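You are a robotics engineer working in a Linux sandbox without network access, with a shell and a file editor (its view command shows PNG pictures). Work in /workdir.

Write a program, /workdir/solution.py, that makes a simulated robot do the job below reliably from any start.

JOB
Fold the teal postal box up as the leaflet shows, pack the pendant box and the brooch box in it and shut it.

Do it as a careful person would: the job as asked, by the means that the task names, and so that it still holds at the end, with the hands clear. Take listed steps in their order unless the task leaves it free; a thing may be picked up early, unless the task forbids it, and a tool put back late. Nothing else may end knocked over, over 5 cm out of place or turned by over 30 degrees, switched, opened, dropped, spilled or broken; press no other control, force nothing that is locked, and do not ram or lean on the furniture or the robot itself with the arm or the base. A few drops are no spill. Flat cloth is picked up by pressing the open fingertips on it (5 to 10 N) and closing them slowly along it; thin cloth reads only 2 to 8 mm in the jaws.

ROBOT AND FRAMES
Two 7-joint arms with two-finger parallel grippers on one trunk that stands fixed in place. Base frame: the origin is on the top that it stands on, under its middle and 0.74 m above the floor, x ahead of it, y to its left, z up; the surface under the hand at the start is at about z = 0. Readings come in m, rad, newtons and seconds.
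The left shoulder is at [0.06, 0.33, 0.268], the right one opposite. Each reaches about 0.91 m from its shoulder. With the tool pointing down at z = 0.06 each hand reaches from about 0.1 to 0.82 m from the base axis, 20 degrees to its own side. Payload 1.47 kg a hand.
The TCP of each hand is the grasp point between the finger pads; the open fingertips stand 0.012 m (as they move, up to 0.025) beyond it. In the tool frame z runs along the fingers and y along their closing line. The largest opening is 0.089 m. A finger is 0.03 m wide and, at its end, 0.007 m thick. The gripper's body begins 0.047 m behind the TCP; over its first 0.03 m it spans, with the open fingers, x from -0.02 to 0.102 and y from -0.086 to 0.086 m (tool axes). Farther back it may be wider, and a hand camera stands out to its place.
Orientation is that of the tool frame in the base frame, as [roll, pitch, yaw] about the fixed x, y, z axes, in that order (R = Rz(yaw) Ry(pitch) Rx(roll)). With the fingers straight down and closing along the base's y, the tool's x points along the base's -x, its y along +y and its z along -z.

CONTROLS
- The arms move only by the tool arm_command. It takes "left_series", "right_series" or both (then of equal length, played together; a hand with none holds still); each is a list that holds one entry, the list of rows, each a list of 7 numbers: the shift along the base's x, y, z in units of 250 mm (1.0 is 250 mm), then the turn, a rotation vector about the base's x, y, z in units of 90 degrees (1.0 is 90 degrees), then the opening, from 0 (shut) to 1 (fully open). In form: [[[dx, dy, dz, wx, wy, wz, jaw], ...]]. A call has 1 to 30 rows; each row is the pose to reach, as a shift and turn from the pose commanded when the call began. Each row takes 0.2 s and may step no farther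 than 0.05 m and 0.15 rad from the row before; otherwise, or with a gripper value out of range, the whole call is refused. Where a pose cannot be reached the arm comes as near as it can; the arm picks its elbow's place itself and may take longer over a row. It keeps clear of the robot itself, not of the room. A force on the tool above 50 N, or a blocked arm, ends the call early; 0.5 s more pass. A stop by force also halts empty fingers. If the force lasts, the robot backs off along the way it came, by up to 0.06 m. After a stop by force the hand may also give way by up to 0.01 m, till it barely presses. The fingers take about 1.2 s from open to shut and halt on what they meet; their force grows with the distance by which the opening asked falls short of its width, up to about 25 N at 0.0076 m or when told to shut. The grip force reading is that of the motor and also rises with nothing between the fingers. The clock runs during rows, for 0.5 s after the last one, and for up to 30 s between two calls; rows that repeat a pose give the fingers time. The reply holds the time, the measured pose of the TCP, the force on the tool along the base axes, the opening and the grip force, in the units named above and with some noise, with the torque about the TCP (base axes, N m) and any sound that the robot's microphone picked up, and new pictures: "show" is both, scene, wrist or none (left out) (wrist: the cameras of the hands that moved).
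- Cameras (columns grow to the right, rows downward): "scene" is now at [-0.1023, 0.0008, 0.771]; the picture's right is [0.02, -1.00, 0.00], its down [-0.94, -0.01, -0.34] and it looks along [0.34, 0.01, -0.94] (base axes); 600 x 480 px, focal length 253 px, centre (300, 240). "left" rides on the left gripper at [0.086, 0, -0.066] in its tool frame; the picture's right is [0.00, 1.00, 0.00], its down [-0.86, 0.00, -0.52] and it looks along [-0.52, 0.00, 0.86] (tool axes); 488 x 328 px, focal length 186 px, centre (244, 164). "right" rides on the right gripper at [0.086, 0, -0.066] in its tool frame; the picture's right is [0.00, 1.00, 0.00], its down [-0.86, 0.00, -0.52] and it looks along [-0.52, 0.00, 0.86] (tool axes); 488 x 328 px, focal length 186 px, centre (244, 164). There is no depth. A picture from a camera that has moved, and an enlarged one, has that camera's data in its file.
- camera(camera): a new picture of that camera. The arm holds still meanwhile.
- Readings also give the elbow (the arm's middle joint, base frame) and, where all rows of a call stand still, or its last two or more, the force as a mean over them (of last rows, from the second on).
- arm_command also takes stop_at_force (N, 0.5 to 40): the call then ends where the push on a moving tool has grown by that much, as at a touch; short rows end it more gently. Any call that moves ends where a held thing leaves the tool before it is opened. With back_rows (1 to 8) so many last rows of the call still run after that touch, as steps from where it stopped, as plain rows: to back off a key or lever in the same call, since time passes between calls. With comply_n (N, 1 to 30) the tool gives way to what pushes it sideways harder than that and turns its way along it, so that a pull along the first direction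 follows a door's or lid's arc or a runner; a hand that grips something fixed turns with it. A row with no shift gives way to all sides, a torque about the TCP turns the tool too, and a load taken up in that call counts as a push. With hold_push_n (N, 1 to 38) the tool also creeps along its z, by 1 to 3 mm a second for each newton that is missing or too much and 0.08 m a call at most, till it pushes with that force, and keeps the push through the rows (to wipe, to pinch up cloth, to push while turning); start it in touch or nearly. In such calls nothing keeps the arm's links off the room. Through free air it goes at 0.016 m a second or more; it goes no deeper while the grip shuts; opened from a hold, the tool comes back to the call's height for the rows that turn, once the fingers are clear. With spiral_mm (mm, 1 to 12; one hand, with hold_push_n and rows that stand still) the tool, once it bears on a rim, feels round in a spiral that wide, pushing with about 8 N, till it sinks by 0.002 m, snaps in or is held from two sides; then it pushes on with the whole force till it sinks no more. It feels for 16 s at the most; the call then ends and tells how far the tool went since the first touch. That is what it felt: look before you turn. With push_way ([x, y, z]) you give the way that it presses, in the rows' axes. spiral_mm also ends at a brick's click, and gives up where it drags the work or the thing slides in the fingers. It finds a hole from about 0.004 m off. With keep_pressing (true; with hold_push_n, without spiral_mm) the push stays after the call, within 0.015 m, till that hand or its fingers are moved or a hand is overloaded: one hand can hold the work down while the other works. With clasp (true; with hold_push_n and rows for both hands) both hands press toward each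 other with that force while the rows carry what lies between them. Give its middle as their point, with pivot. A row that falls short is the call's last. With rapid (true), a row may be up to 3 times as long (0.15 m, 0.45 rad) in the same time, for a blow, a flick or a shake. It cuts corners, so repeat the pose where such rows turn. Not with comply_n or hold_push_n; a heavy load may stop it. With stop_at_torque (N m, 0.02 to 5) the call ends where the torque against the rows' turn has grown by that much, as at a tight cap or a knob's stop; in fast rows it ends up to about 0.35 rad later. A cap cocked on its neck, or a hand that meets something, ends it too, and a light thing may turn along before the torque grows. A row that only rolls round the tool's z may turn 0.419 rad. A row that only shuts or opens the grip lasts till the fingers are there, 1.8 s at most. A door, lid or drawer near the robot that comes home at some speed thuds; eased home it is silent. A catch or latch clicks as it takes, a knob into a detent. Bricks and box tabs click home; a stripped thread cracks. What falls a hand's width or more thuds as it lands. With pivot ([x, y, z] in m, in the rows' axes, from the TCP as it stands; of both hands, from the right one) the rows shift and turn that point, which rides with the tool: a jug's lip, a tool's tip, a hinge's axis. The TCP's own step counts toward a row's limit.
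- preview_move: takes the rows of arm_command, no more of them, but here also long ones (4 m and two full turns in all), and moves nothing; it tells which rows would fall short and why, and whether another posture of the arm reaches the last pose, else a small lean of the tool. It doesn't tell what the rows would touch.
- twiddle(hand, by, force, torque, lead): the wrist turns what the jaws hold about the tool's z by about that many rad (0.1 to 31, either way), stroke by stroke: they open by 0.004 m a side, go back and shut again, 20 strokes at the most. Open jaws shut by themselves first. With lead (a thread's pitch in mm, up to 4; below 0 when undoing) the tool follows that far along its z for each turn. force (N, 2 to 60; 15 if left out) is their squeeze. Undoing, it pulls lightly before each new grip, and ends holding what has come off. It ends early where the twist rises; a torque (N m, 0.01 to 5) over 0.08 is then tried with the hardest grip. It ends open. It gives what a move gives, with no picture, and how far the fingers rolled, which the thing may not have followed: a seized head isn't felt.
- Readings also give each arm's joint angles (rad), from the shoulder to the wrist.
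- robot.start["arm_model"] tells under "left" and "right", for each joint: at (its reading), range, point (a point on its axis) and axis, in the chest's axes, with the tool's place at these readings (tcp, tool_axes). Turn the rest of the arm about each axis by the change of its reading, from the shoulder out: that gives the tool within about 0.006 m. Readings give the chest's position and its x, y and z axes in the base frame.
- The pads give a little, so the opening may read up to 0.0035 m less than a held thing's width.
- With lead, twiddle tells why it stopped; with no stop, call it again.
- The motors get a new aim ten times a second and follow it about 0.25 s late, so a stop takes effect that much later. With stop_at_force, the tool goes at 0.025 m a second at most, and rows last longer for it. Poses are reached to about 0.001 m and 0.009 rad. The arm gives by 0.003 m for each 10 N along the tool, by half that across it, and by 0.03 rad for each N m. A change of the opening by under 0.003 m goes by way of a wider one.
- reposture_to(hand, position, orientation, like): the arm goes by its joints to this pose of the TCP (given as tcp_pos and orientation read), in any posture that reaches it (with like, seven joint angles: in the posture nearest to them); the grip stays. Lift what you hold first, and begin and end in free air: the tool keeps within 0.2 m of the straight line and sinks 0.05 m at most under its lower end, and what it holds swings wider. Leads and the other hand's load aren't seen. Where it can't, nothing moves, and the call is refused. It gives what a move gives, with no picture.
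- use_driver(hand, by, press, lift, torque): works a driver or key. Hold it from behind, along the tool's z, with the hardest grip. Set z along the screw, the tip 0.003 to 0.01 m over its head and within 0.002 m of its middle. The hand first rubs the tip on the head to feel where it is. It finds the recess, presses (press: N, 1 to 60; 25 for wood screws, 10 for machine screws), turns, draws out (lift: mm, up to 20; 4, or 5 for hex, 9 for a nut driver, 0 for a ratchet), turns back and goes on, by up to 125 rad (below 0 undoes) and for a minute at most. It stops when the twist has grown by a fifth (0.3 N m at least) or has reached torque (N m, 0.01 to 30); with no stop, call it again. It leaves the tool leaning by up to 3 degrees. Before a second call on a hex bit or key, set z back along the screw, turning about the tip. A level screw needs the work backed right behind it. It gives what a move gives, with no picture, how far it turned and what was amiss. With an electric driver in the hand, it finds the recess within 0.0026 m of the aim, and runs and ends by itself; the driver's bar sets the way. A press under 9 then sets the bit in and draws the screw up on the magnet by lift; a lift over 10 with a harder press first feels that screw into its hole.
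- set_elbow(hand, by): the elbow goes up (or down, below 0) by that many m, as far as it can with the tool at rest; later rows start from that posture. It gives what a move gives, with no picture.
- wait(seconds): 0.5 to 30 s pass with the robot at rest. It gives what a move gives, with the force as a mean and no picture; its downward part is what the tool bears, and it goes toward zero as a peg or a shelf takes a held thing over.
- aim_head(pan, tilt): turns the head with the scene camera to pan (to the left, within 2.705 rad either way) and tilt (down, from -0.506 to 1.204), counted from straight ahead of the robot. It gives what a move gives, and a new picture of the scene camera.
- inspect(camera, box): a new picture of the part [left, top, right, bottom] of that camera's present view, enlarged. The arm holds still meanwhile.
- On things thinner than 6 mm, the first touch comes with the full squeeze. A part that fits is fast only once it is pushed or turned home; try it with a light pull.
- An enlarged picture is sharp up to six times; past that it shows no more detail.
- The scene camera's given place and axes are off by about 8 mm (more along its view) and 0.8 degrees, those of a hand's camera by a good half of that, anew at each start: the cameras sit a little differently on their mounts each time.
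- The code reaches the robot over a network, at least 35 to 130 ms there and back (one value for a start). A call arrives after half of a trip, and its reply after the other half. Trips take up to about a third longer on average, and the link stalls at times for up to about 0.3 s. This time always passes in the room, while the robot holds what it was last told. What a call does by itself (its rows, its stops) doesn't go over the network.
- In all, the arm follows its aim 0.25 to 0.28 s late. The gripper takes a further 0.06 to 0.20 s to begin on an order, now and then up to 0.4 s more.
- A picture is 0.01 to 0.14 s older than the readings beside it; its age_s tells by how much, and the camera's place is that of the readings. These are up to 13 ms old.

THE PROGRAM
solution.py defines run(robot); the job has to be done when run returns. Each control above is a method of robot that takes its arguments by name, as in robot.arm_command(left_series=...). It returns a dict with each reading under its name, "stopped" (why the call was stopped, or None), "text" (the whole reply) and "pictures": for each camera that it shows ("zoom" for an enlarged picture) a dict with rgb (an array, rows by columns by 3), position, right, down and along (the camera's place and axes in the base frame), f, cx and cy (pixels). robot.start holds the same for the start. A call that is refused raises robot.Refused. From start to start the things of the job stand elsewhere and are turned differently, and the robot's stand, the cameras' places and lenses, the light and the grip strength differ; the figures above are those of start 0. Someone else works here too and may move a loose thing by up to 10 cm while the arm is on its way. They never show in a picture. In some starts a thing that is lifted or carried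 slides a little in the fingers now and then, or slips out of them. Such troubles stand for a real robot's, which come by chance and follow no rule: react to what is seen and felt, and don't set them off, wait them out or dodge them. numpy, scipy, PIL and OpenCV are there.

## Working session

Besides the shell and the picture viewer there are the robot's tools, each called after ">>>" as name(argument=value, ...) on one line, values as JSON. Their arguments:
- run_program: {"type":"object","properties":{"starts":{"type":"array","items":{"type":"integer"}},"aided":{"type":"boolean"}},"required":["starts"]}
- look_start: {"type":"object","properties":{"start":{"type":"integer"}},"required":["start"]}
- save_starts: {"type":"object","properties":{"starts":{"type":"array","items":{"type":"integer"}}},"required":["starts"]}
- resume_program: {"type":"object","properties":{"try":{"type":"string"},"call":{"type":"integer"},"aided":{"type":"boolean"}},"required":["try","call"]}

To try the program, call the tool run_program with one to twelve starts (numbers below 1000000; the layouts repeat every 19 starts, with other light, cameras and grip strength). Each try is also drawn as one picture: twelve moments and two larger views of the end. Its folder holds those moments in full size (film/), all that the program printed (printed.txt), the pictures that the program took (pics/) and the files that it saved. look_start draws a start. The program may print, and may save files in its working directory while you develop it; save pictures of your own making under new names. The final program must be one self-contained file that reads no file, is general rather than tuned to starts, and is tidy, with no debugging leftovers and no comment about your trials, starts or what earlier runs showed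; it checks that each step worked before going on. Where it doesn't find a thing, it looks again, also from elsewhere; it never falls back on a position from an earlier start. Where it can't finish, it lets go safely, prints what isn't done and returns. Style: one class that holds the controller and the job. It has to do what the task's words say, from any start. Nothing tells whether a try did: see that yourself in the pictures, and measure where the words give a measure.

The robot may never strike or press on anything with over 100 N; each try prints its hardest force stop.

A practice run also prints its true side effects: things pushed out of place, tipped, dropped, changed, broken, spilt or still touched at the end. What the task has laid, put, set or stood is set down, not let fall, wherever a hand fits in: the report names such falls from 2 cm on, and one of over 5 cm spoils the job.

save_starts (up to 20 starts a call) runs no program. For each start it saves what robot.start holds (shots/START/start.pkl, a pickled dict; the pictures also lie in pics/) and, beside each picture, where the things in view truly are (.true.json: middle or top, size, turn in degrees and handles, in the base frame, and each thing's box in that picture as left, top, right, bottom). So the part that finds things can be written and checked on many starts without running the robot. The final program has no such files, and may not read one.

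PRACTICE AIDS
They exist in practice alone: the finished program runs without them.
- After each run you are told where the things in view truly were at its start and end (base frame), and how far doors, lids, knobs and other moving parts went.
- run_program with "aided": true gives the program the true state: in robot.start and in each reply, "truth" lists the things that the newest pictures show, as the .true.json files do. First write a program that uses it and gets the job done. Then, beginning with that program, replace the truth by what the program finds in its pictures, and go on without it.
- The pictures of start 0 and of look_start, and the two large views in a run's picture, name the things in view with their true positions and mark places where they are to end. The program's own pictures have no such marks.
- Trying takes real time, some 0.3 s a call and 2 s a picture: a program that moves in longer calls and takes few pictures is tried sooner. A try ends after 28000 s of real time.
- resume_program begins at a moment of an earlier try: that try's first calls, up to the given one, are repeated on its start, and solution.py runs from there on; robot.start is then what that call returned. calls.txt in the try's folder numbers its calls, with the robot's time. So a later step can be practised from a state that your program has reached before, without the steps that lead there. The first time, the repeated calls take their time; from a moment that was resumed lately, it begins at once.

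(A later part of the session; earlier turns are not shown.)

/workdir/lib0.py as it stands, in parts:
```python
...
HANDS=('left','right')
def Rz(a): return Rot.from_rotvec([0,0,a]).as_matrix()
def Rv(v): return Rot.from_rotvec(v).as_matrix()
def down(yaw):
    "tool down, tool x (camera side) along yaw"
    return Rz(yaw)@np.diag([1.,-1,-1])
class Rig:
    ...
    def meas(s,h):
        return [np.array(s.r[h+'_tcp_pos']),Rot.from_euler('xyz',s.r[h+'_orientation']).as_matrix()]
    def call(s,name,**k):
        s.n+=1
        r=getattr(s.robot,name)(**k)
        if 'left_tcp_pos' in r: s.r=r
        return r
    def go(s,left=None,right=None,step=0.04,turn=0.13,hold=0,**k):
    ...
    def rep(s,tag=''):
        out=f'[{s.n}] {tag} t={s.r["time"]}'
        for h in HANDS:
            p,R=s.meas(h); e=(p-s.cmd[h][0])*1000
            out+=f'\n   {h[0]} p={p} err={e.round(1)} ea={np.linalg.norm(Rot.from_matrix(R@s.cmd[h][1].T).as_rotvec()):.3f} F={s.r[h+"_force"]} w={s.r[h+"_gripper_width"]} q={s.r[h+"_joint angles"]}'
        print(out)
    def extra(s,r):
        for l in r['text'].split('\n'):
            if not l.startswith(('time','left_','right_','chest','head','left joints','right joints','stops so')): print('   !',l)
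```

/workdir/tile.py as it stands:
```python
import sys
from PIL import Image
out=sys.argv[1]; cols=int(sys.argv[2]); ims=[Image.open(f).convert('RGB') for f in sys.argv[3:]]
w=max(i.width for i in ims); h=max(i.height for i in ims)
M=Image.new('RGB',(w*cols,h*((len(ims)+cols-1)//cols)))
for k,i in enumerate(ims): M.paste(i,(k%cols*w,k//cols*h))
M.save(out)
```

View /workdir/pics/a.png

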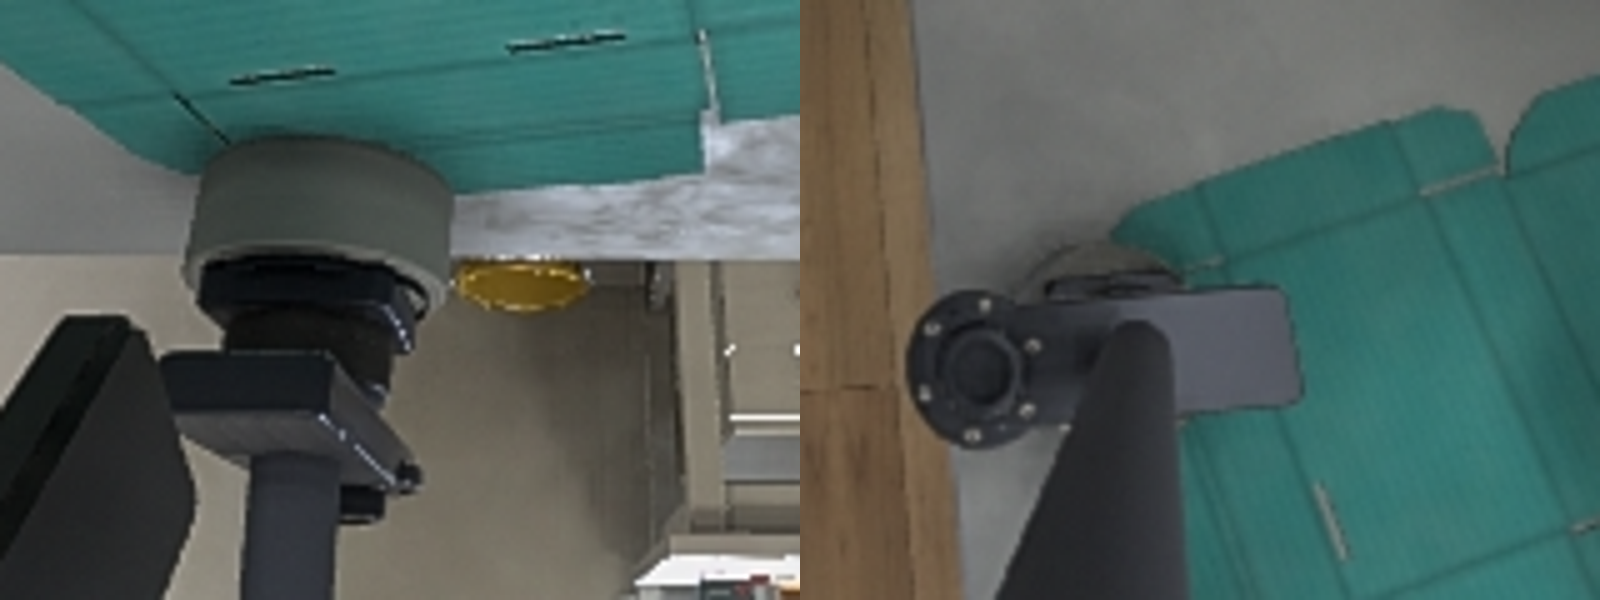

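```bash
cd /workdir; cat >> lib0.py <<'E'
def tiplen(jaw):
    return 0.012+np.sqrt(0.055**2-(0.035465-0.0445*(1-jaw))**2)-0.042039
def truth(r):
    return {t['name'].replace('teal postal box','').strip() or 'box':t for t in r.get('truth',[])}
def angles(r):
    T=truth(r)
    s=', '.join(f"{''.join(w[0] for w in k.split()) if k not in('lid','left lid wing','right lid wing') else k.replace(' lid ','').replace('eft','').replace('ight','')}={t['now']:.0f}" for k,t in sorted(T.items()) if 'now' in t)
    if 'box' in T: s+=f" | box {T['box']['centre']} yaw {T['box']['yaw']} tilt {T['box']['tilt']}"
    return s
E
cat > exp.py <<'E'
def run(robot):
    g=Rig(robot); d=np.radians
    g.rep()
    r=g.go(left=([0.36,0.15,0.2],None,1),right=([0.38,-0.15,0.2],None,1)); g.rep(); g.extra(r)
    # right looks at left from the side
    Rr=Rv([d(58),0,0])@down(d(-90))
    r=g.go(left=[([0.33,0.08,0.15],down(d(135)),1),([0.33,0.03,0.15],down(d(90)),1)],right=[([0.33,-0.15,0.2],down(d(-135)),1),([0.33,-0.12,0.17],Rr,1)]); g.rep(); g.extra(r)
    for j in (1,0.5,0):
        r=g.go(left=(None,None,j),hold=2); g.rep()
        g.call('camera',camera='right')
        g.call('inspect',camera='right',box=[144,60,344,260])
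    r=g.go(left=(None,down(d(180)),None)); g.rep()
    g.call('camera',camera='right')
    g.call('inspect',camera='right',box=[144,60,344,260])
    r=g.go(right=[([0.36,-0.2,0.2],down(d(-135)),1)],left=([0.33,0.17,0.05],None,None)); g.rep()
    for j in (0,0.25,0.5,0.75,1):
        r=g.go(left=([0.33,0.17,tiplen(j)+0.008],None,j),hold=2)
        r=g.go(left=([0.33,0.17,tiplen(j)-0.004],None,j),step=0.001,stop_at_force=3)
        r=g.call('wait',seconds=0.5); print(j,tiplen(j),r['left_tcp_pos'],r['left_force'],r['left_gripper_width'])
        r=g.go(left=([0.33,0.17,0.04],None,j))
E
cat lib0.py exp.py > solution.py
```

```text
(no output)
```

>>> run_program(starts=[18], aided=true)

```text
start 18: the program ran to its end; ended at 43 s after 35 calls; force stops 0; side effects: pressed on wallx+ with the arm or base; picture: runs/005_start18/film.png
truly, at the start (base frame, m): teal postal box middle [0.188, -0.045, 0.002], turned 101.0 degrees; pendant box middle [0.24, -0.261, 0.009], turned -153.0 degrees; teal postal box inside top [0.186, -0.045, 0.003], turned 101.0 degrees; brooch box middle [0.301, 0.28, 0.009], turned 22.0 degrees; teal postal box left front ear middle [0.297, -0.135, 0.002], turned to -0.0 degrees (shut 90.0, open 0.0); teal postal box inner wall middle [0.324, -0.018, 0.002], turned to -0.0 degrees (shut 90.0, open 0.0); teal postal box right front ear middle [0.255, 0.079, 0.002], turned to -0.0 degrees (shut 90.0, open 0.0); teal postal box wall top middle [0.299, -0.023, 0.002], turned to -0.0 degrees (shut 90.0, open 0.0); teal postal box front wall middle [0.273, -0.028, 0.002], turned to -0.0 degrees (shut 90.0, open 0.0); teal postal box left side middle [0.209, -0.152, 0.002], turned to 0.0 degrees (shut 90.0, open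 0.0); teal postal box right side middle [0.167, 0.062, 0.002], turned to 0.0 degrees (shut 90.0, open 0.0); teal postal box left back ear middle [0.125, -0.169, 0.002], turned to 0.0 degrees (shut 90.0, open 0.0); teal postal box back wall middle [0.103, -0.062, 0.002], turned to -0.0 degrees (shut 90.0, open 0.0); teal postal box right back ear middle [0.082, 0.045, 0.002], turned to 0.0 degrees (shut 90.0, open 0.0)
truly, at the end (base frame, m): teal postal box middle [0.188, -0.045, 0.002], turned 101.0 degrees; pendant box middle [0.24, -0.261, 0.009], turned -153.0 degrees; teal postal box inside top [0.186, -0.045, 0.003], turned 101.0 degrees; brooch box middle [0.301, 0.28, 0.009], turned 22.0 degrees; teal postal box right front ear middle [0.255, 0.079, 0.002], turned to -0.0 degrees (shut 90.0, open 0.0); teal postal box inner wall middle [0.324, -0.018, 0.002], turned to -0.0 degrees (shut 90.0, open 0.0); teal postal box right side middle [0.167, 0.062, 0.002], turned to 0.0 degrees (shut 90.0, open 0.0); teal postal box wall top middle [0.299, -0.023, 0.002], turned to -0.0 degrees (shut 90.0, open 0.0); teal postal box left front ear middle [0.297, -0.135, 0.002], turned to -0.0 degrees (shut 90.0, open 0.0); teal postal box front wall middle [0.273, -0.028, 0.002], turned to -0.0 degrees (shut 90.0, open 0.0); teal postal box left side middle [0.209, -0.152, 0.002], turned to 0.0 degrees (shut 90.0, open 0.0); teal postal box right back ear middle [0.082, 0.045, 0.002], turned to 0.0 degrees (shut 90.0, open 0.0); teal postal box left back ear middle [0.125, -0.169, 0.002], turned to 0.0 degrees (shut 90.0, open 0.0); teal postal box back wall middle [0.103, -0.062, 0.002], turned to -0.0 degrees (shut 90.0, open 0.0); teal postal box left lid wing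 middle [0.039, -0.175, 0.002], turned to 0.0 degrees (shut 90.0, open 0.0); teal postal box lid middle [0.023, -0.078, 0.002], turned to -0.0 degrees (shut 90.0, open 0.0)
truly, parts that move: teal postal box left front ear turns from 90 (shut) to 0 (open) degrees: -0 at the start, -0 to -0 on the way, -0 at the end; teal postal box inner wall turns from 90 (shut) to 0 (open) degrees: -0 at the start, -0 to -0 on the way, -0 at the end; teal postal box right front ear turns from 90 (shut) to 0 (open) degrees: -0 at the start, -0 to -0 on the way, -0 at the end; teal postal box wall top turns from 90 (shut) to 0 (open) degrees: -0 at the start, -0 to -0 on the way, -0 at the end; teal postal box front wall turns from 90 (shut) to 0 (open) degrees: -0 at the start, -0 to -0 on the way, -0 at the end; teal postal box left side turns from 90 (shut) to 0 (open) degrees: 0 at the start, 0 to 0 on the way, 0 at the end; teal postal box right side turns from 90 (shut) to 0 (open) degrees: 0 at the start, 0 to 0 on the way, 0 at the end; teal postal box left back ear turns from 90 (shut) to 0 (open) degrees: 0 at the start, 0 to 0 on the way, 0 at the end
err=[0.  0.2 0. ] ea=0.000 F=[-0.1, 0.1, 0.1] w=0.044 q=[1.56, -0.305, -0.787, 2.505, -0.286, 0.873, -3.063]
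   r p=[ 0.3348 -0.1463  0.1963] err=[-0.2  0.2  0.1] ea=0.001 F=[0.0, 0.5, -0.1] w=0.089 q=[1.339, -0.723, -0.731, 2.641, -0.487, 1.002, -3.063]
[9]  t=9.6
   l p=[0.3309 0.074  0.1496] err=[ 0.   0.2 -0.1] ea=0.000 F=[0.1, -0.1, -0.1] w=0.0002 q=[1.56, -0.305, -0.787, 2.505, -0.286, 0.873, -3.063]
   r p=[ 0.3349 -0.1463  0.1963] err=[-0.1  0.2  0.1] ea=0.001 F=[0.0, 0.8, -0.4] w=0.089 q=[1.339, -0.723, -0.731, 2.641, -0.487, 1.002, -3.063]
[12]  t=11.8
   l p=[0.3304 0.073  0.1495] err=[-0.5 -0.8 -0.2] ea=0.006 F=[-0.6, 0.7, -1.0] w=0.0002 q=[1.398, -0.264, -0.628, 2.505, -0.206, 0.862, -2.215]
   r p=[ 0.3349 -0.1463  0.1963] err=[-0.1  0.2  0.1] ea=0.001 F=[-0.5, -0.6, 0.8] w=0.089 q=[1.339, -0.723, -0.731, 2.641, -0.487, 1.002, -3.063]
STOP 15 stopped in row 3 (right hand): the arm was blocked (forearm on something outside); the commanded pose is now the measured one
[15]  t=14.1
   l p=[0.3321 0.1024 0.1198] err=[0. 0. 0.] ea=0.000 F=[-0.1, -0.3, -1.5] w=0.0002 q=[1.353, -0.267, -0.663, 2.602, -0.239, 0.766, -2.258]
   r p=[ 0.3459 -0.1556  0.1958] err=[0. 0. 0.] ea=0.000 F=[-0.9, 0.5, -0.1] w=0.089 q=[1.372, -0.679, -0.771, 2.587, -0.497, 1.056, -3.037]
STOP 17 stopped in row 9 (left hand): the force on the tool changed by as much as was asked; the commanded pose now lies on the row's line, as far along as the tool got
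0 0.02421382273762352 [0.33, 0.17, 0.0245] [-0.3, 0.0, 0.2] 0.0002
STOP 21 stopped in row 10 (left hand): the force on the tool changed by as much as was asked; the commanded pose now lies on the row's line, as far along as the tool got
0.25 0.02492127565433056 [0.3298, 0.1695, 0.0253] [-0.8, 0.8, -0.1] 0.0217
STOP 25 stopped in row 10 (left hand): the force on the tool changed by as much as was asked; the commanded pose now lies on the row's line, as far along as the tool got
0.5 0.023349798216479832 [0.3303, 0.1701, 0.0236] [-0.3, 0.1, 0.1] 0.0447
STOP 29 stopped in row 11 (left hand): the force on the tool changed by as much as was asked; the commanded pose now lies on the row's line, as far along as the tool got
0.75 0.019282034052420273 [0.3303, 0.1701, 0.0196] [0.0, 0.0, 1.0] 0.0669
STOP 33 stopped in row 10 (left hand): the force on the tool changed by as much as was asked; the commanded pose now lies on the row's line, as far along as the tool got
1 0.011999479694203972 [0.3291, 0.1701, 0.0123] [-0.1, 0.5, 0.5] 0.0886
```

```bash
cd /workdir/runs/005_start18; head -22 printed.txt; ls pics/*.png;  python3 /workdir/tile.py /workdir/pics/a.png 3 pics/004_right.png pics/005_zoom.png  pics/011_zoom.png pics/013_right.png pics/014_zoom.png film/05*
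```

```text
[0]  t=0.0
   l p=[0.3818 0.0864 0.3309] err=[0. 0. 0.] ea=0.000 F=[-1.1, 0.0, -0.2] w=0.089 q=[0.733, -0.257, -0.075, 2.012, -0.019, 1.386, -2.477]
   r p=[ 0.3422 -0.1905  0.3409] err=[0. 0. 0.] ea=0.000 F=[-0.3, -0.5, -0.4] w=0.089 q=[1.079, -0.632, -0.436, 2.217, -0.251, 1.513, -2.407]
[1]  t=1.4
   l p=[0.3595 0.1506 0.2025] err=[-0.5  0.6  2.5] ea=0.002 F=[-0.9, 0.6, 0.2] w=0.089 q=[0.684, -0.386, -0.136, 2.494, -0.058, 1.03, -2.553]
   r p=[ 0.3784 -0.1485  0.1988] err=[-1.6  1.5 -1.2] ea=0.004 F=[0.0, 0.0, -0.7] w=0.089 q=[1.117, -0.368, -0.56, 2.438, -0.223, 1.035, -2.435]
STOP 2 stopped in row 10 (right hand): the arm was blocked (forearm on something outside); the commanded pose is now the measured one
[2]  t=4.5
   l p=[0.3309 0.0738 0.1497] err=[0. 0. 0.] ea=0.000 F=[0.3, -0.1, -0.6] w=0.089 q=[1.56, -0.305, -0.787, 2.505, -0.286, 0.874, -3.063]
   r p=[ 0.335  -0.1465  0.1962] err=[0. 0. 0.] ea=0.000 F=[0.1, -1.0, 0.5] w=0.089 q=[1.337, -0.723, -0.73, 2.641, -0.487, 1.0, -3.063]
   ! the right forearm leant on something, up to 209 N
   ! hardest press of base, trunk or arm so far: 173 N
   ! stopped in row 10 (right hand): the arm was blocked (forearm on something outside); the commanded pose is now the measured one
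[3]  t=5.7
   l p=[0.3309 0.074  0.1498] err=[0.  0.2 0.1] ea=0.000 F=[0.0, 0.0, -0.4] w=0.089 q=[1.56, -0.305, -0.787, 2.505, -0.286, 0.874, -3.063]
   r p=[ 0.3349 -0.1462  0.1963] err=[-0.1  0.3  0.1] ea=0.002 F=[0.1, 0.3, 0.1] w=0.089 q=[1.339, -0.723, -0.731, 2.641, -0.487, 1.002, -3.063]
[6]  t=7.7
   l p=[0.3309 0.074  0.1497] err=[0.  0.2 0. ] ea=0.000 F=[-0.1, 0.1, 0.1] w=0.044 q=[1.56, -0.305, -0.787, 2.505, -0.286, 0.873, -3.063]
   r p=[ 0.3348 -0.1463  0.1963] err=[-0.2  0.2  0.1] ea=0.001 F=[0.0, 0.5, -0.1] w=0.089 q=[1.339, -0.723, -0.731, 2.641, -0.487, 1.002, -3.063]
[9]  t=9.6
   l p=[0.3309 0.074  0.1496] err=[ 0.   0.2 -0.1] ea=0.000 F=[0.1, -0.1, -0.1] w=0.0002 q=[1.56, -0.305, -0.787, 2.505, -0.286, 0.873, -3.063]
   r p=[ 0.3349 -0.1463  0.1963] err=[-0.1  0.2  0.1] ea=0.001 F=[0.0, 0.8, -0.4] w=0.089 q=[1.339, -0.723, -0.731, 2.641, -0.487, 1.002, -3.063]
pics/000_left.png
pics/000_right.png
pics/000_scene.png
pics/005_right.png
pics/006_zoom.png
pics/008_right.png
pics/009_zoom.png
pics/011_right.png
pics/012_zoom.png
pics/015_right.png
pics/016_zoom.pngTraceback (most recent call last):
  File "/workdir/tile.py", line 3, in <module>
    out=sys.argv[1]; cols=int(sys.argv[2]); ims=[Image.open(f).convert('RGB') for f in sys.argv[3:]]
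                                                 ~~~~~~~~~~^^^
    fp = builtins.open(filename, "rb")
FileNotFoundError: [Errno 2] No such file or directory: 'pics/004_right.png'
```

View /workdir/pics/a.png

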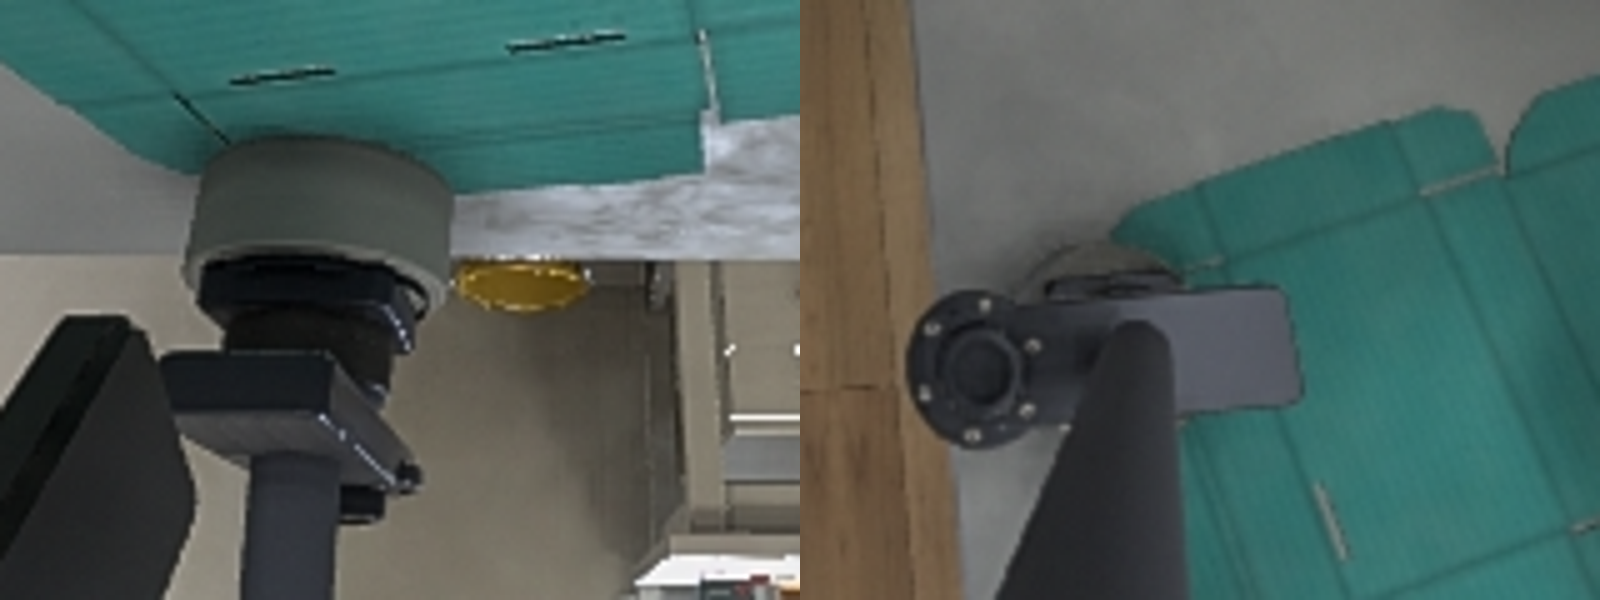

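```bash
cd /workdir; cat > kin_test.py <<'E'
import pickle, numpy as np
from scipy.spatial.transform import Rotation as Rot
np.set_printoptions(precision=4, suppress=True, linewidth=200)
def fk(m,q):
    R=np.eye(3); t=np.zeros(3); P=[];A=[]
    for p,a,q0,qq in zip(m['point'],m['axis'],m['at'],q):
        p=np.array(p); a=np.array(a); a/=np.linalg.norm(a)
        P.append(R@p+t); A.append(R@a)
        Ri=Rot.from_rotvec(a*(qq-q0)).as_matrix()
        t=t+R@(p-Ri@p); R=R@Ri
    return np.array(P),np.array(A),R@np.array(m['tcp'])+t,R@np.array(m['tool_axes']).T
for s in (0,6):
  d=pickle.load(open(f'shots/{s}/start.pkl','rb'))
  for h in ('left','right'):
    P,A,p,R=fk(d['arm_model'][h],np.zeros(7)); print(h);print(np.hstack([P,A]),p,R.ravel())
for s in range(19):
  if s==15: continue
  d=pickle.load(open(f'shots/{s}/start.pkl','rb'))
  print(s,*[(d[h+'_tcp_pos'],np.round(d[h+'_orientation'],1).tolist()[2],np.round(d[h+'_joint angles'],1).tolist()) for h in ('left','right')])
E
python3 kin_test.py
```

```text
left
[[ 0.06    0.33    0.      0.      0.     -1.    ]
 [ 0.06    0.33    0.      0.0001  1.      0.    ]
 [ 0.06    0.33    0.2931 -0.      0.     -1.    ]
 [ 0.1125  0.33    0.2931  0.0001  1.     -0.    ]
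 [ 0.035   0.33    0.6357 -0.0001 -0.     -1.    ]
 [ 0.035   0.33    0.6357 -0.0001  1.      0.    ]
 [-0.0409  0.3299  0.7326  0.      0.0001 -1.    ]] [-0.0409  0.3298  0.8824] [-1.      0.     -0.     -0.     -1.     -0.0001 -0.     -0.0001  1.    ]
right
[[ 0.06   -0.33    0.      0.      0.      1.    ]
 [ 0.06   -0.33    0.     -0.      1.      0.    ]
 [ 0.0601 -0.33    0.293   0.     -0.      1.    ]
 [ 0.1125 -0.33    0.293  -0.      1.     -0.    ]
 [ 0.035  -0.3299  0.6356  0.0001  0.0001  1.    ]
 [ 0.035  -0.3299  0.6356 -0.      1.     -0.0001]
 [-0.0409 -0.33    0.7326 -0.0001  0.0001  1.    ]] [-0.041  -0.3299  0.8824] [-1.      0.0001 -0.0001 -0.0001 -1.      0.0001 -0.0001  0.0001  1.    ]
left
[[ 0.06    0.33    0.      0.      0.     -1.    ]
 [ 0.06    0.33    0.     -0.0001  1.      0.    ]
 [ 0.06    0.33    0.293   0.0001 -0.     -1.    ]
 [ 0.1125  0.3301  0.293  -0.0001  1.      0.    ]
 [ 0.035   0.33    0.6355  0.0001  0.0001 -1.    ]
 [ 0.035   0.33    0.6355 -0.0001  1.      0.    ]
 [-0.0411  0.3299  0.7325  0.0001  0.0001 -1.    ]] [-0.0411  0.3299  0.8823] [-1.      0.0001 -0.0001 -0.0001 -1.     -0.0001 -0.0001 -0.0001  1.    ]
right
[[ 0.06   -0.33    0.      0.      0.      1.    ]
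 [ 0.06   -0.33    0.     -0.0001  1.      0.    ]
 [ 0.06   -0.33    0.293   0.0001  0.      1.    ]
 [ 0.1125 -0.33    0.293  -0.      1.      0.0001]
 [ 0.035  -0.33    0.6355  0.     -0.      1.    ]
 [ 0.035  -0.33    0.6355  0.      1.      0.    ]
 [-0.0411 -0.33    0.7325  0.     -0.      1.    ]] [-0.0411 -0.33    0.8823] [-1.     -0.0001  0.      0.0001 -1.     -0.      0.     -0.      1.    ]
0 ([0.44, 0.1437, 0.2441], 3.1, [1.3, -0.2, -0.8, 2.2, -0.2, 1.2, -2.5]) ([0.4334, -0.2358, 0.2538], -3.1, [1.4, -0.6, -0.9, 2.2, -0.5, 1.3, -2.5])
1 ([0.4531, 0.3277, 0.2714], -3.1, [-1.0, -0.5, 0.9, 2.2, 0.4, 1.3, 2.8]) ([0.3836, -0.0795, 0.3339], 3.1, [0.8, -0.2, -0.1, 2.0, -0.0, 1.4, -2.5])
2 ([0.4343, 0.1605, 0.273], -3.1, [1.2, -0.3, -0.7, 2.1, -0.2, 1.2, -2.6]) ([0.4343, -0.1599, 0.284], 3.1, [1.4, -0.4, -0.9, 2.1, -0.3, 1.3, -2.5])
3 ([0.384, 0.5131, 0.3362], -3.1, [-0.9, -0.4, 0.3, 2.1, 0.1, 1.4, 2.5]) ([0.3867, 0.0608, 0.3007], -3.1, [0.8, 0.1, 0.1, 1.7, -0.0, 1.3, -2.3])
4 ([0.3731, 0.119, 0.299], -3.1, [1.0, -0.4, -0.4, 2.2, -0.1, 1.3, -2.4]) ([0.3858, -0.2556, 0.3416], 3.1, [0.8, -0.5, -0.4, 2.2, -0.2, 1.5, -2.7])
5 ([0.4354, 0.4702, 0.2402], -3.1, [-1.2, -0.3, 0.8, 2.2, 0.3, 1.2, 2.6]) ([0.3899, 0.0348, 0.2938], -3.1, [0.7, 0.0, 0.1, 1.8, -0.0, 1.3, -2.3])
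6 ([0.4369, 0.4686, 0.284], -3.1, [-1.1, -0.3, 0.7, 2.1, 0.2, 1.3, 2.6]) ([0.4619, 0.0291, 0.2533], 3.1, [0.6, 0.2, 0.1, 1.7, -0.0, 1.2, -2.4])
7 ([0.3767, 0.107, 0.3368], 3.1, [0.8, -0.3, -0.1, 2.0, -0.0, 1.4, -2.5]) ([0.3944, -0.2419, 0.2884], -3.1, [1.1, -0.6, -0.7, 2.3, -0.4, 1.4, -2.5])
8 ([0.422, 0.1901, 0.2478], 3.1, [0.7, -0.3, -0.3, 2.3, -0.1, 1.2, -2.7]) ([0.4462, -0.1228, 0.2686], 3.1, [0.7, -0.1, -0.2, 2.1, -0.0, 1.2, -2.6])
9 ([0.1524, 0.6087, 0.3424], -3.1, [-1.2, -0.6, -0.1, 2.3, -0.0, 1.5, 1.9]) ([0.3904, 0.03, 0.2937], 3.1, [0.7, 0.0, 0.1, 1.8, -0.0, 1.3, -2.3])
10 ([0.4291, 0.1731, 0.2342], 3.1, [0.7, -0.2, -0.3, 2.3, -0.1, 1.1, -2.7]) ([0.3671, -0.1365, 0.3338], -3.1, [1.1, -0.4, -0.4, 2.1, -0.2, 1.4, -2.4])
11 ([0.4464, 0.4468, 0.2899], -3.1, [-1.2, -0.4, 0.8, 2.1, 0.3, 1.3, 2.6]) ([0.4626, -0.0013, 0.3222], 3.1, [0.5, 0.1, 0.2, 1.6, -0.0, 1.4, -2.4])
12 ([0.4492, 0.1117, 0.2395], -3.1, [0.5, -0.1, 0.0, 2.1, 0.0, 1.1, -2.6]) ([0.4017, -0.2294, 0.2778], 3.1, [1.2, -0.6, -0.7, 2.3, -0.4, 1.3, -2.5])
13 ([0.4503, 0.1071, 0.2791], 3.1, [0.5, -0.1, 0.0, 2.0, 0.0, 1.2, -2.6]) ([0.4112, -0.2126, 0.327], -3.1, [1.4, -0.6, -0.8, 2.1, -0.4, 1.5, -2.4])
14 ([0.3523, 0.4814, 0.3282], -3.1, [-1.0, -0.6, 0.4, 2.2, 0.2, 1.4, 2.4]) ([0.4589, 0.0596, 0.2767], -3.1, [0.7, 0.3, 0.1, 1.6, -0.0, 1.3, -2.4])
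16 ([0.403, 0.2277, 0.3224], 3.1, [0.5, -0.4, -0.2, 2.2, -0.1, 1.4, -2.8]) ([0.359, -0.1565, 0.3169], -3.1, [1.1, -0.5, -0.4, 2.2, -0.2, 1.4, -2.4])
17 ([0.1046, 0.728, 0.2932], -3.1, [-1.4, -0.3, -0.0, 2.1, -0.0, 1.3, 1.7]) ([0.4628, 0.0088, 0.3311], -3.1, [0.5, 0.2, 0.2, 1.5, -0.0, 1.4, -2.4])
18 ([0.3818, 0.0864, 0.3309], 3.1, [0.7, -0.3, -0.1, 2.0, -0.0, 1.4, -2.5]) ([0.3422, -0.1905, 0.3409], 3.1, [1.1, -0.6, -0.4, 2.2, -0.3, 1.5, -2.4])
```

```bash
cd /workdir; cat > kin.py <<'E'
def rodr(a,t):
    K=np.array([[0,-a[2],a[1]],[a[2],0,-a[0]],[-a[1],a[0],0]])
    return np.eye(3)+np.sin(t)*K+(1-np.cos(t))*K@K
def logR(R):
    return Rot.from_matrix(R).as_rotvec()
class Arm:
    def __init__(s,m,side):
        s.P=np.array(m['point'])+[0,0,0.268]; s.A=np.array(m['axis']); s.A/=np.linalg.norm(s.A,axis=1)[:,None]
        s.at=np.array(m['at']); s.lim=np.array(m['range']); s.tcp=np.array(m['tcp'])+[0,0,0.268]; s.R0=np.array(m['tool_axes']).T; s.side=side
    def fk(s,q):
        R=np.eye(3); t=np.zeros(3); P=np.zeros((7,3)); A=np.zeros((7,3))
        for i in range(7):
            P[i]=R@s.P[i]+t; A[i]=R@s.A[i]
            Ri=rodr(s.A[i],q[i]-s.at[i]); t=t+R@(s.P[i]-Ri@s.P[i]); R=R@Ri
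        return P,A,R@s.tcp+t,R@s.R0
    def jac(s,q):
        P,A,p,R=s.fk(q)
        return np.vstack([np.cross(A,p-P).T,A.T]),p,R
    def ik(s,p,R,q,q3=None,n=60):
        q=np.array(q,float)
        for _ in range(n):
            J,p0,R0=s.jac(q); e=np.r_[p-p0,logR(R@R0.T)]
            if q3 is not None:
                J=np.vstack([J,np.eye(7)[2]]); e=np.r_[e,q3-q[2]]
            if np.abs(e).max()<1e-5: break
            dq=J.T@np.linalg.solve(J@J.T+1e-6*np.eye(len(e)),e)
            q+=dq*min(1,0.3/np.abs(dq).max())
        return q
    def upright(s,p,R):
        "solution with the elbow in the upright plane"
        w=p-R[:,2]*0.247; az=np.arctan2(w[1]-0.33*s.side,w[0]-0.06)
        yaw=np.arctan2(R[1,0],R[0,0]); rel=(yaw-az+np.pi)%(2*np.pi)-np.pi
        return s.ik(p,R,[-s.side*az,-0.1,0,2.3,0,0.9,s.side*rel],q3=0)
    def elbow_out(s,q):
        P,A,_,_=s.fk(q); return P[3]+s.side*A[3]*0.075
E
cat > kin_test.py <<'E'
exec(open('lib0.py').read()); exec(open('kin.py').read())
d=pickle.load(open('shots/0/start.pkl','rb'))
L=Arm(d['arm_model']['left'],1); Rr=Arm(d['arm_model']['right'],-1)
for a,q in ((L,[1.112,-0.414,-0.791,2.276,-0.314,1.183,-2.655]),(L,[1.147,-0.464,-0.609,2.347,-0.293,1.199,-2.449]),(Rr,[1.337,-0.723,-0.73,2.641,-0.487,1.0,-3.063]),(Rr,[1.372,-0.679,-0.771,2.587,-0.497,1.056,-3.037])):
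    P,A,p,R=a.fk(q); print(P[3],A[3],a.elbow_out(q),p)
# min-norm prediction
def track(a,q,p,R,n=20):
    _,_,p0,R0=a.fk(q); w=logR(R@R0.T)
    for i in range(1,n+1): q=a.ik(p0+(p-p0)*i/n,Rv(w*i/n)@R0,q)
    return q
D=np.radians
q=track(Rr,[1.267,-0.709,-0.728,2.417,-0.466,1.316,-2.344],np.array([.3,-.15,.22]),down(D(90))); q=track(Rr,q,np.array([.3,-.15,.22]),down(0)); print(q,'vs [0.623, -0.586, 0.021, 2.592, 0.012, 1.14, 0.637]')
print(track(Rr,[1.079,-0.632,-0.436,2.217,-0.251,1.513,-2.407],np.array([.38,-.15,.2]),down(D(180))),'vs [1.117, -0.368, -0.56, 2.438, -0.223, 1.035, -2.435]')
print(track(L,[0.733,-0.257,-0.075,2.012,-0.019,1.386,-2.477],np.array([.36,.15,.2]),down(D(180))),'vs [0.684, -0.386, -0.136, 2.494, -0.058, 1.03, -2.553]')
for z in (0.03,0.1,0.2):
  for x,y in ((.15,.1),(.25,.1),(.35,.1),(.15,0),(.25,0),(.35,0),(.25,.2),(.3,.3),(.25,-.1)):
    q=L.upright(np.array([x,y,z]),down(D(225))); print(x,y,z,q.round(2),L.elbow_out(q).round(3))
E
python3 kin_test.py
```

```text
[0.0562 0.4219 0.5512] [ 0.3422  0.895  -0.2861] [0.0819 0.4891 0.5297] [0.4394 0.246  0.2431]
[0.0493 0.4268 0.5494] [ 0.5373  0.8036 -0.256 ] [0.0896 0.4871 0.5301] [0.3892 0.1759 0.247 ]
[ 0.0559 -0.4982  0.5136] [-0.6091  0.6591  0.4412] [ 0.1016 -0.5476  0.4805] [ 0.3351 -0.1462  0.1966]
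[ 0.0653 -0.4889  0.5197] [-0.596   0.6733  0.4376] [ 0.11   -0.5394  0.4869] [ 0.3453 -0.1559  0.1955]
[ 0.6325 -0.5899  0.0096  2.5953  0.0059  1.1363  0.638 ] vs [0.623, -0.586, 0.021, 2.592, 0.012, 1.14, 0.637]
[ 1.1295 -0.3751 -0.5755  2.4376 -0.234   1.0352 -2.4341] vs [1.117, -0.368, -0.56, 2.438, -0.223, 1.035, -2.435]
[ 0.6873 -0.379  -0.1373  2.4962 -0.0594  1.022  -2.5509] vs [0.684, -0.386, -0.136, 2.494, -0.058, 1.03, -2.553]
0.15 0.1 0.03 [ 1.2  -0.28  0.    3.03 -0.    0.39 -1.16] [0.119 0.386 0.564]
0.25 0.1 0.03 [ 0.88 -0.1   0.    2.86 -0.    0.39 -1.48] [0.132 0.361 0.565]
0.35 0.1 0.03 [ 0.67  0.09  0.    2.61 -0.    0.43 -1.69] [0.169 0.339 0.555]
0.15 0 0.03 [ 1.3   0.02  0.    2.71 -0.    0.41 -1.05] [0.148 0.293 0.56 ]
0.25 0 0.03 [ 1.05  0.12  0.    2.58 -0.    0.45 -1.31] [0.169 0.292 0.553]
0.35 0 0.03 [ 0.85  0.27 -0.    2.36  0.    0.51 -1.51] [0.201 0.284 0.537]
0.25 0.2 0.03 [ 0.6  -0.35  0.    3.09 -0.    0.4  -1.76] [0.06  0.421 0.561]
0.3 0.3 0.03 [ 0.12 -0.3   0.    3.05 -0.    0.39 -2.23] [0.033 0.409 0.563]
0.25 -0.1 0.03 [ 1.15  0.34 -0.    2.24  0.    0.56 -1.2 ] [0.188 0.225 0.527]
0.15 0.1 0.1 [ 1.2  -0.6  -0.    2.98 -0.    0.77 -1.16] [0.085 0.472 0.539]
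0.25 0.1 0.1 [ 0.88 -0.37 -0.    2.81 -0.    0.69 -1.48] [0.082 0.421 0.56 ]
0.35 0.1 0.1 [ 0.67 -0.11  0.    2.58  0.    0.68 -1.69] [0.122 0.377 0.565]
0.15 0 0.1 [ 1.3  -0.21 -0.    2.67 -0.    0.68 -1.05] [0.13  0.358 0.566]
0.25 0 0.1 [ 1.05 -0.08  0.    2.54  0.    0.68 -1.31] [0.14  0.342 0.564]
0.35 0 0.1 [ 0.85  0.1  -0.    2.33  0.    0.72 -1.51] [0.169 0.319 0.555]
0.25 0.2 0.1 [ 0.6  -0.69  0.    3.03 -0.    0.81 -1.76] [-0.019  0.475  0.527]
0.3 0.3 0.1 [ 0.12 -0.63 -0.    2.99 -0.    0.78 -2.23] [-0.06   0.421  0.536]
0.25 -0.1 0.1 [ 1.15  0.18 -0.    2.21  0.    0.74 -1.2 ] [0.171 0.264 0.546]
0.15 0.1 0.2 [ 1.2  -0.8  -0.    2.78  0.    1.17 -1.16] [0.066 0.52  0.509]
0.25 0.1 0.2 [ 0.88 -0.58  0.    2.64  0.    1.07 -1.48] [0.044 0.467 0.542]
0.35 0.1 0.2 [ 0.67 -0.3   0.    2.43  0.    1.01 -1.69] [0.078 0.412 0.563]
0.15 0 0.2 [ 1.3  -0.4   0.    2.52  0.    1.03 -1.05] [0.115 0.414 0.558]
0.25 0 0.2 [ 1.05 -0.26  0.    2.4   0.    1.01 -1.31] [0.112 0.39  0.565]
0.35 0 0.2 [ 0.85 -0.07  0.    2.2   0.    1.01 -1.51] [0.138 0.355 0.564]
0.25 0.2 0.2 [ 0.6  -0.89  0.    2.81  0.    1.21 -1.76] [-0.058  0.501  0.494]
0.3 0.3 0.2 [ 0.12 -0.83 -0.    2.79  0.    1.18 -2.23] [-0.11   0.427  0.505]
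0.25 -0.1 0.2 [ 1.15  0.03  0.    2.09  0.    1.02 -1.2 ] [0.153 0.304 0.559]
```

```bash
cd /workdir; cat > lib1.py <<'E'
class G(Rig):
    def __init__(s,robot,m=None):
        super().__init__(robot)
        m=m or robot.start['arm_model']
        s.arm={'left':Arm(m['left'],1),'right':Arm(m['right'],-1)}
    def repost(s,h,p,R,q3=0):
        p=np.array(p,float); a=s.arm[h]; q=a.upright(p,R)
        if q3: q=a.ik(p,R,q,q3=q3)
        r=s.call('reposture_to',hand=h,position=p.tolist(),orientation=Rot.from_matrix(R).as_euler('xyz').tolist(),like=q.tolist())
        s.cmd[h][:2]=[p,R]
        if r['stopped']: print('STOP',r['stopped'])
        return r
    def frame(s,x,y,yaw):
        s.c=np.array([x,y,0.]); s.yaw=yaw; s.B=Rz(yaw)
    def W(s,u,v,z,R,jaw):
        "way point from the fingertip middle in box coordinates (mm)"
        Rw=s.B@R
        return (s.c+s.B@np.array([u,v,z])/1000-Rw[:,2]*tiplen(jaw),Rw,jaw)
    def tip(s,h):
        p,R=s.meas(h); return (s.B.T@(p+R[:,2]*tiplen(s.r[h+'_gripper_width']/0.089)-s.c)*1000).round(1)
    def F(s,h): return (s.B.T@np.array(s.r[h+'_force'])).round(1)
    def st(s,tag,cam='scene',wait=0.8):
        if wait: s.call('wait',seconds=wait)
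        t=' '.join(f"{h[0]}:{s.tip(h)} F{s.F(h)} w{s.r[h+'_gripper_width']*1000:.0f}" for h in HANDS)
        a=''
        if cam:
            r=s.call('camera',camera=cam); a=angles(r)
        print(f'[{s.n}] {tag}',t,a)
D=np.radians
E
cat > exp.py <<'E'
def run(robot):
    g=G(robot)
    g.frame(0.188,-0.045,D(101))
    g.repost('left',[0.36,0.14,0.15],down(D(90))); 
    g.repost('right',[0.30,-0.08,0.12],down(D(-79))); g.rep()
    H=down(D(180)); P=down(0)
    g.go(right=[g.W(-30,0,60,H,1),g.W(-30,0,8,H,1)])
    g.go(right=g.W(-30,0,-3,H,1),step=0.002,stop_at_force=4); g.st('touch',None)
    z=g.tip('right')[2]
    g.go(right=g.W(-30,0,1.0,H,1)); g.st('press',None)
    g.frame(0.29,0.0,D(90))
    g.go(right=g.W(-30,0,1.0,H,1),step=0.01,turn=0.05); g.st('dragged'); g.rep()
    g.go(right=g.W(-30,0,0,H,1))
    g.go(left=[g.W(155,0,40,P,1),g.W(155,0,0.7,P,1)],step=0.02); g.st('beside',None)
    g.go(left=g.W(140,0,0.7,P,1),step=0.001,stop_at_force=2); g.st('edge',None)
    u0=g.tip('left')[0]
    for z in (3,6,12,20):
        du=45-np.sqrt(45**2-z**2)
        g.go(left=g.W(u0-0.5-du,0,0.7+z,P,1),step=0.002); g.st(f'z {z}','left')
    for th in (45,70,90,110):
        u=86.5+15+1.5+(45*np.cos(D(th)) if th<=90 else 10*np.cos(D(th))/np.sin(D(th)))
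        g.go(left=g.W(u,0,21,P,1),step=0.005); g.st(f'th {th}','left')
        g.go(left=g.W(145,0,21,P,1),step=0.01); g.st(f'  released','left')
    g.call('wait',seconds=20); g.st('later')
E
cat lib0.py kin.py lib1.py exp.py > solution.py
```

```text
(no output)
```

>>> run_program(starts=[18], aided=true)

```text
start 18: the program ran to its end; ended at 90 s after 54 calls; force stops 0; side effects: postal is still touched; postal front is still touched; picture: runs/006_start18/film.png
truly, at the start (base frame, m): teal postal box middle [0.188, -0.045, 0.002], turned 101.0 degrees; pendant box middle [0.24, -0.261, 0.009], turned -153.0 degrees; teal postal box inside top [0.186, -0.045, 0.003], turned 101.0 degrees; brooch box middle [0.301, 0.28, 0.009], turned 22.0 degrees; teal postal box left front ear middle [0.297, -0.135, 0.002], turned to -0.0 degrees (shut 90.0, open 0.0); teal postal box inner wall middle [0.324, -0.018, 0.002], turned to -0.0 degrees (shut 90.0, open 0.0); teal postal box right front ear middle [0.255, 0.079, 0.002], turned to -0.0 degrees (shut 90.0, open 0.0); teal postal box wall top middle [0.299, -0.023, 0.002], turned to -0.0 degrees (shut 90.0, open 0.0); teal postal box front wall middle [0.273, -0.028, 0.002], turned to -0.0 degrees (shut 90.0, open 0.0); teal postal box left side middle [0.209, -0.152, 0.002], turned to 0.0 degrees (shut 90.0, open 0.0); teal postal box right side middle [0.167, 0.062, 0.002], turned to 0.0 degrees (shut 90.0, open 0.0); teal postal box left back ear middle [0.125, -0.169, 0.002], turned to 0.0 degrees (shut 90.0, open 0.0); teal postal box back wall middle [0.103, -0.062, 0.002], turned to -0.0 degrees (shut 90.0, open 0.0); teal postal box right back ear middle [0.082, 0.045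, 0.002], turned to 0.0 degrees (shut 90.0, open 0.0)
truly, at the end (base frame, m): teal postal box middle [0.239, -0.014, 0.002], turned 99.0 degrees; pendant box middle [0.24, -0.261, 0.009], turned -153.0 degrees; teal postal box inside top [0.237, -0.014, 0.003], turned 99.0 degrees; brooch box middle [0.301, 0.28, 0.009], turned 22.0 degrees; teal postal box front wall middle [0.324, 0.0, 0.002], turned to -0.0 degrees (shut 90.0, open 0.0); teal postal box right front ear middle [0.31, 0.108, 0.002], turned to 0.0 degrees (shut 90.0, open 0.0); teal postal box wall top middle [0.35, 0.004, 0.002], turned to 0.2 degrees (shut 90.0, open 0.0); teal postal box right side middle [0.221, 0.094, 0.002], turned to 0.2 degrees (shut 90.0, open 0.0); teal postal box inner wall middle [0.375, 0.008, 0.002], turned to 0.0 degrees (shut 90.0, open 0.0); teal postal box left front ear middle [0.344, -0.107, 0.002], turned to 0.0 degrees (shut 90.0, open 0.0); teal postal box left side middle [0.256, -0.122, 0.002], turned to 0.3 degrees (shut 90.0, open 0.0); teal postal box back wall middle [0.153, -0.028, 0.002], turned to 0.0 degrees (shut 90.0, open 0.0); teal postal box left back ear middle [0.171, -0.135, 0.002], turned to 0.3 degrees (shut 90.0, open 0.0); teal postal box right back ear middle [0.136, 0.08, 0.002], turned to 0.2 degrees (shut 90.0, open 0.0); teal postal box lid middle [0.073, -0.041, 0.002], turned to -0.0 degrees (shut 90.0, open 0.0); teal postal box left lid wing middle [0.086, -0.139, 0.002], turned to 0.0 degrees (shut 90.0, open 0.0)
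truly, parts that move: teal postal box left front ear turns from 90 (shut) to 0 (open) degrees: -0 at the start, -0 to -0 on the way, 0 at the end; teal postal box inner wall turns from 90 (shut) to 0 (open) degrees: -0 at the start, -0 to -0 on the way, 0 at the end; teal postal box right front ear turns from 90 (shut) to 0 (open) degrees: -0 at the start, -0 to -0 on the way, 0 at the end; teal postal box wall top turns from 90 (shut) to 0 (open) degrees: -0 at the start, -0 to 0.2 on the way, 0.2 at the end; teal postal box front wall turns from 90 (shut) to 0 (open) degrees: -0 at the start, -0 to -0 on the way, -0 at the end; teal postal box left side turns from 90 (shut) to 0 (open) degrees: 0 at the start, 0 to 0.4 on the way, 0.3 at the end; teal postal box right side turns from 90 (shut) to 0 (open) degrees: 0 at the start, 0 to 0.3 on the way, 0.2 at the end; teal postal box left back ear turns from 90 (shut) to 0 (open) degrees: 0 at the start, 0 to 0.4 on the way, 0.3 at the end
ilt 0
[24] z 12 l:[139.1   0.4  12.7] F[-0.3  1.1 -0.1] w89 r:[-29.5  -1.5   2.7] F[-1.1  3.6  8.4] w89 bw=0, fw=-0, iw=0, lbe=0, lfe=0, lwing=0, ls=0, lid=-0, rbe=0, rfe=0, rs=0, wt=0 | box [0.238, -0.014, 0.002] yaw 99.0 tilt 0
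[27] z 20 l:[135.3   0.9  20.5] F[-0.5 -0.2 -0.4] w89 r:[-29.5  -1.5   2.7] F[-1.4  1.9  9.4] w89 bw=0, fw=-0, iw=0, lbe=0, lfe=0, lwing=0, ls=0, lid=-0, rbe=0, rfe=0, rs=0, wt=0 | box [0.238, -0.014, 0.002] yaw 99.0 tilt 0
[30] th 45 l:[135.3   1.1  21.3] F[-0.8 -0.2  0.3] w89 r:[-29.4  -1.5   2.7] F[-1.4  2.8  8.4] w89 bw=0, fw=-0, iw=0, lbe=0, lfe=0, lwing=0, ls=0, lid=-0, rbe=0, rfe=0, rs=0, wt=0 | box [0.238, -0.014, 0.002] yaw 99.0 tilt 0
[33]   released l:[144.9   0.5  21.2] F[-0.3  0.2  0. ] w89 r:[-29.3  -1.5   2.8] F[-1.2  2.2  9.3] w89 bw=0, fw=-0, iw=0, lbe=0, lfe=0, lwing=0, ls=0, lid=-0, rbe=0, rfe=0, rs=0, wt=0 | box [0.238, -0.014, 0.002] yaw 99.0 tilt 0
[36] th 70 l:[119.1   0.8  21.1] F[-0.2  0.2  0. ] w89 r:[-29.3  -1.5   2.8] F[-1.1  3.4  8.3] w89 bw=0, fw=-0, iw=0, lbe=0, lfe=0, lwing=0, ls=0, lid=-0, rbe=0, rfe=0, rs=0, wt=0 | box [0.238, -0.014, 0.002] yaw 99.0 tilt 0
[39]   released l:[144.6   0.4  20.9] F[-0.7 -0.2  0.9] w89 r:[-29.3  -1.5   2.8] F[-1.   1.9  8.9] w89 bw=0, fw=-0, iw=0, lbe=0, lfe=0, lwing=0, ls=0, lid=-0, rbe=0, rfe=0, rs=0, wt=0 | box [0.239, -0.014, 0.002] yaw 99.0 tilt 0
[42] th 90 l:[103.1  -0.4  20.9] F[ 0.1 -0.2 -0.5] w89 r:[-29.3  -1.6   2.8] F[-1.3  2.   8.4] w89 bw=0, fw=-0, iw=0, lbe=0, lfe=0, lwing=0, ls=0, lid=-0, rbe=0, rfe=0, rs=0, wt=0 | box [0.239, -0.014, 0.002] yaw 99.0 tilt 0
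[45]   released l:[145.9   0.3  20.5] F[-0.   0.3  0.1] w89 r:[-29.3  -1.6   2.8] F[-1.2  2.4  8.7] w89 bw=0, fw=-0, iw=0, lbe=0, lfe=0, lwing=0, ls=0, lid=-0, rbe=0, rfe=0, rs=0, wt=0 | box [0.239, -0.014, 0.002] yaw 99.0 tilt 0
[48] th 110 l:[100.   -0.3  20.8] F[-0.4  0.2  0.2] w89 r:[-29.2  -1.6   2.8] F[-0.6  2.2  8.5] w89 bw=0, fw=-0, iw=0, lbe=0, lfe=0, lwing=0, ls=0, lid=-0, rbe=0, rfe=0, rs=0, wt=0 | box [0.239, -0.014, 0.002] yaw 99.0 tilt 0
[51]   released l:[145.2   0.3  20.8] F[-0.5 -0.2  0.8] w89 r:[-29.2  -1.6   2.8] F[-1.6  2.6  9.1] w89 bw=0, fw=-0, iw=0, lbe=0, lfe=0, lwing=0, ls=0, lid=-0, rbe=0, rfe=0, rs=0, wt=0 | box [0.239, -0.014, 0.002] yaw 99.0 tilt 0
[54] later l:[145.2   0.3  20.8] F[ 0.4  0.3 -0.5] w89 r:[-29.2  -1.7   2.8] F[-0.3  1.3  7.9] w89 bw=0, fw=-0, iw=0, lbe=0, lfe=0, lwing=0, ls=0, lid=-0, rbe=0, rfe=0, rs=0, wt=0 | box [0.239, -0.014, 0.002] yaw 99.0 tilt 0
```

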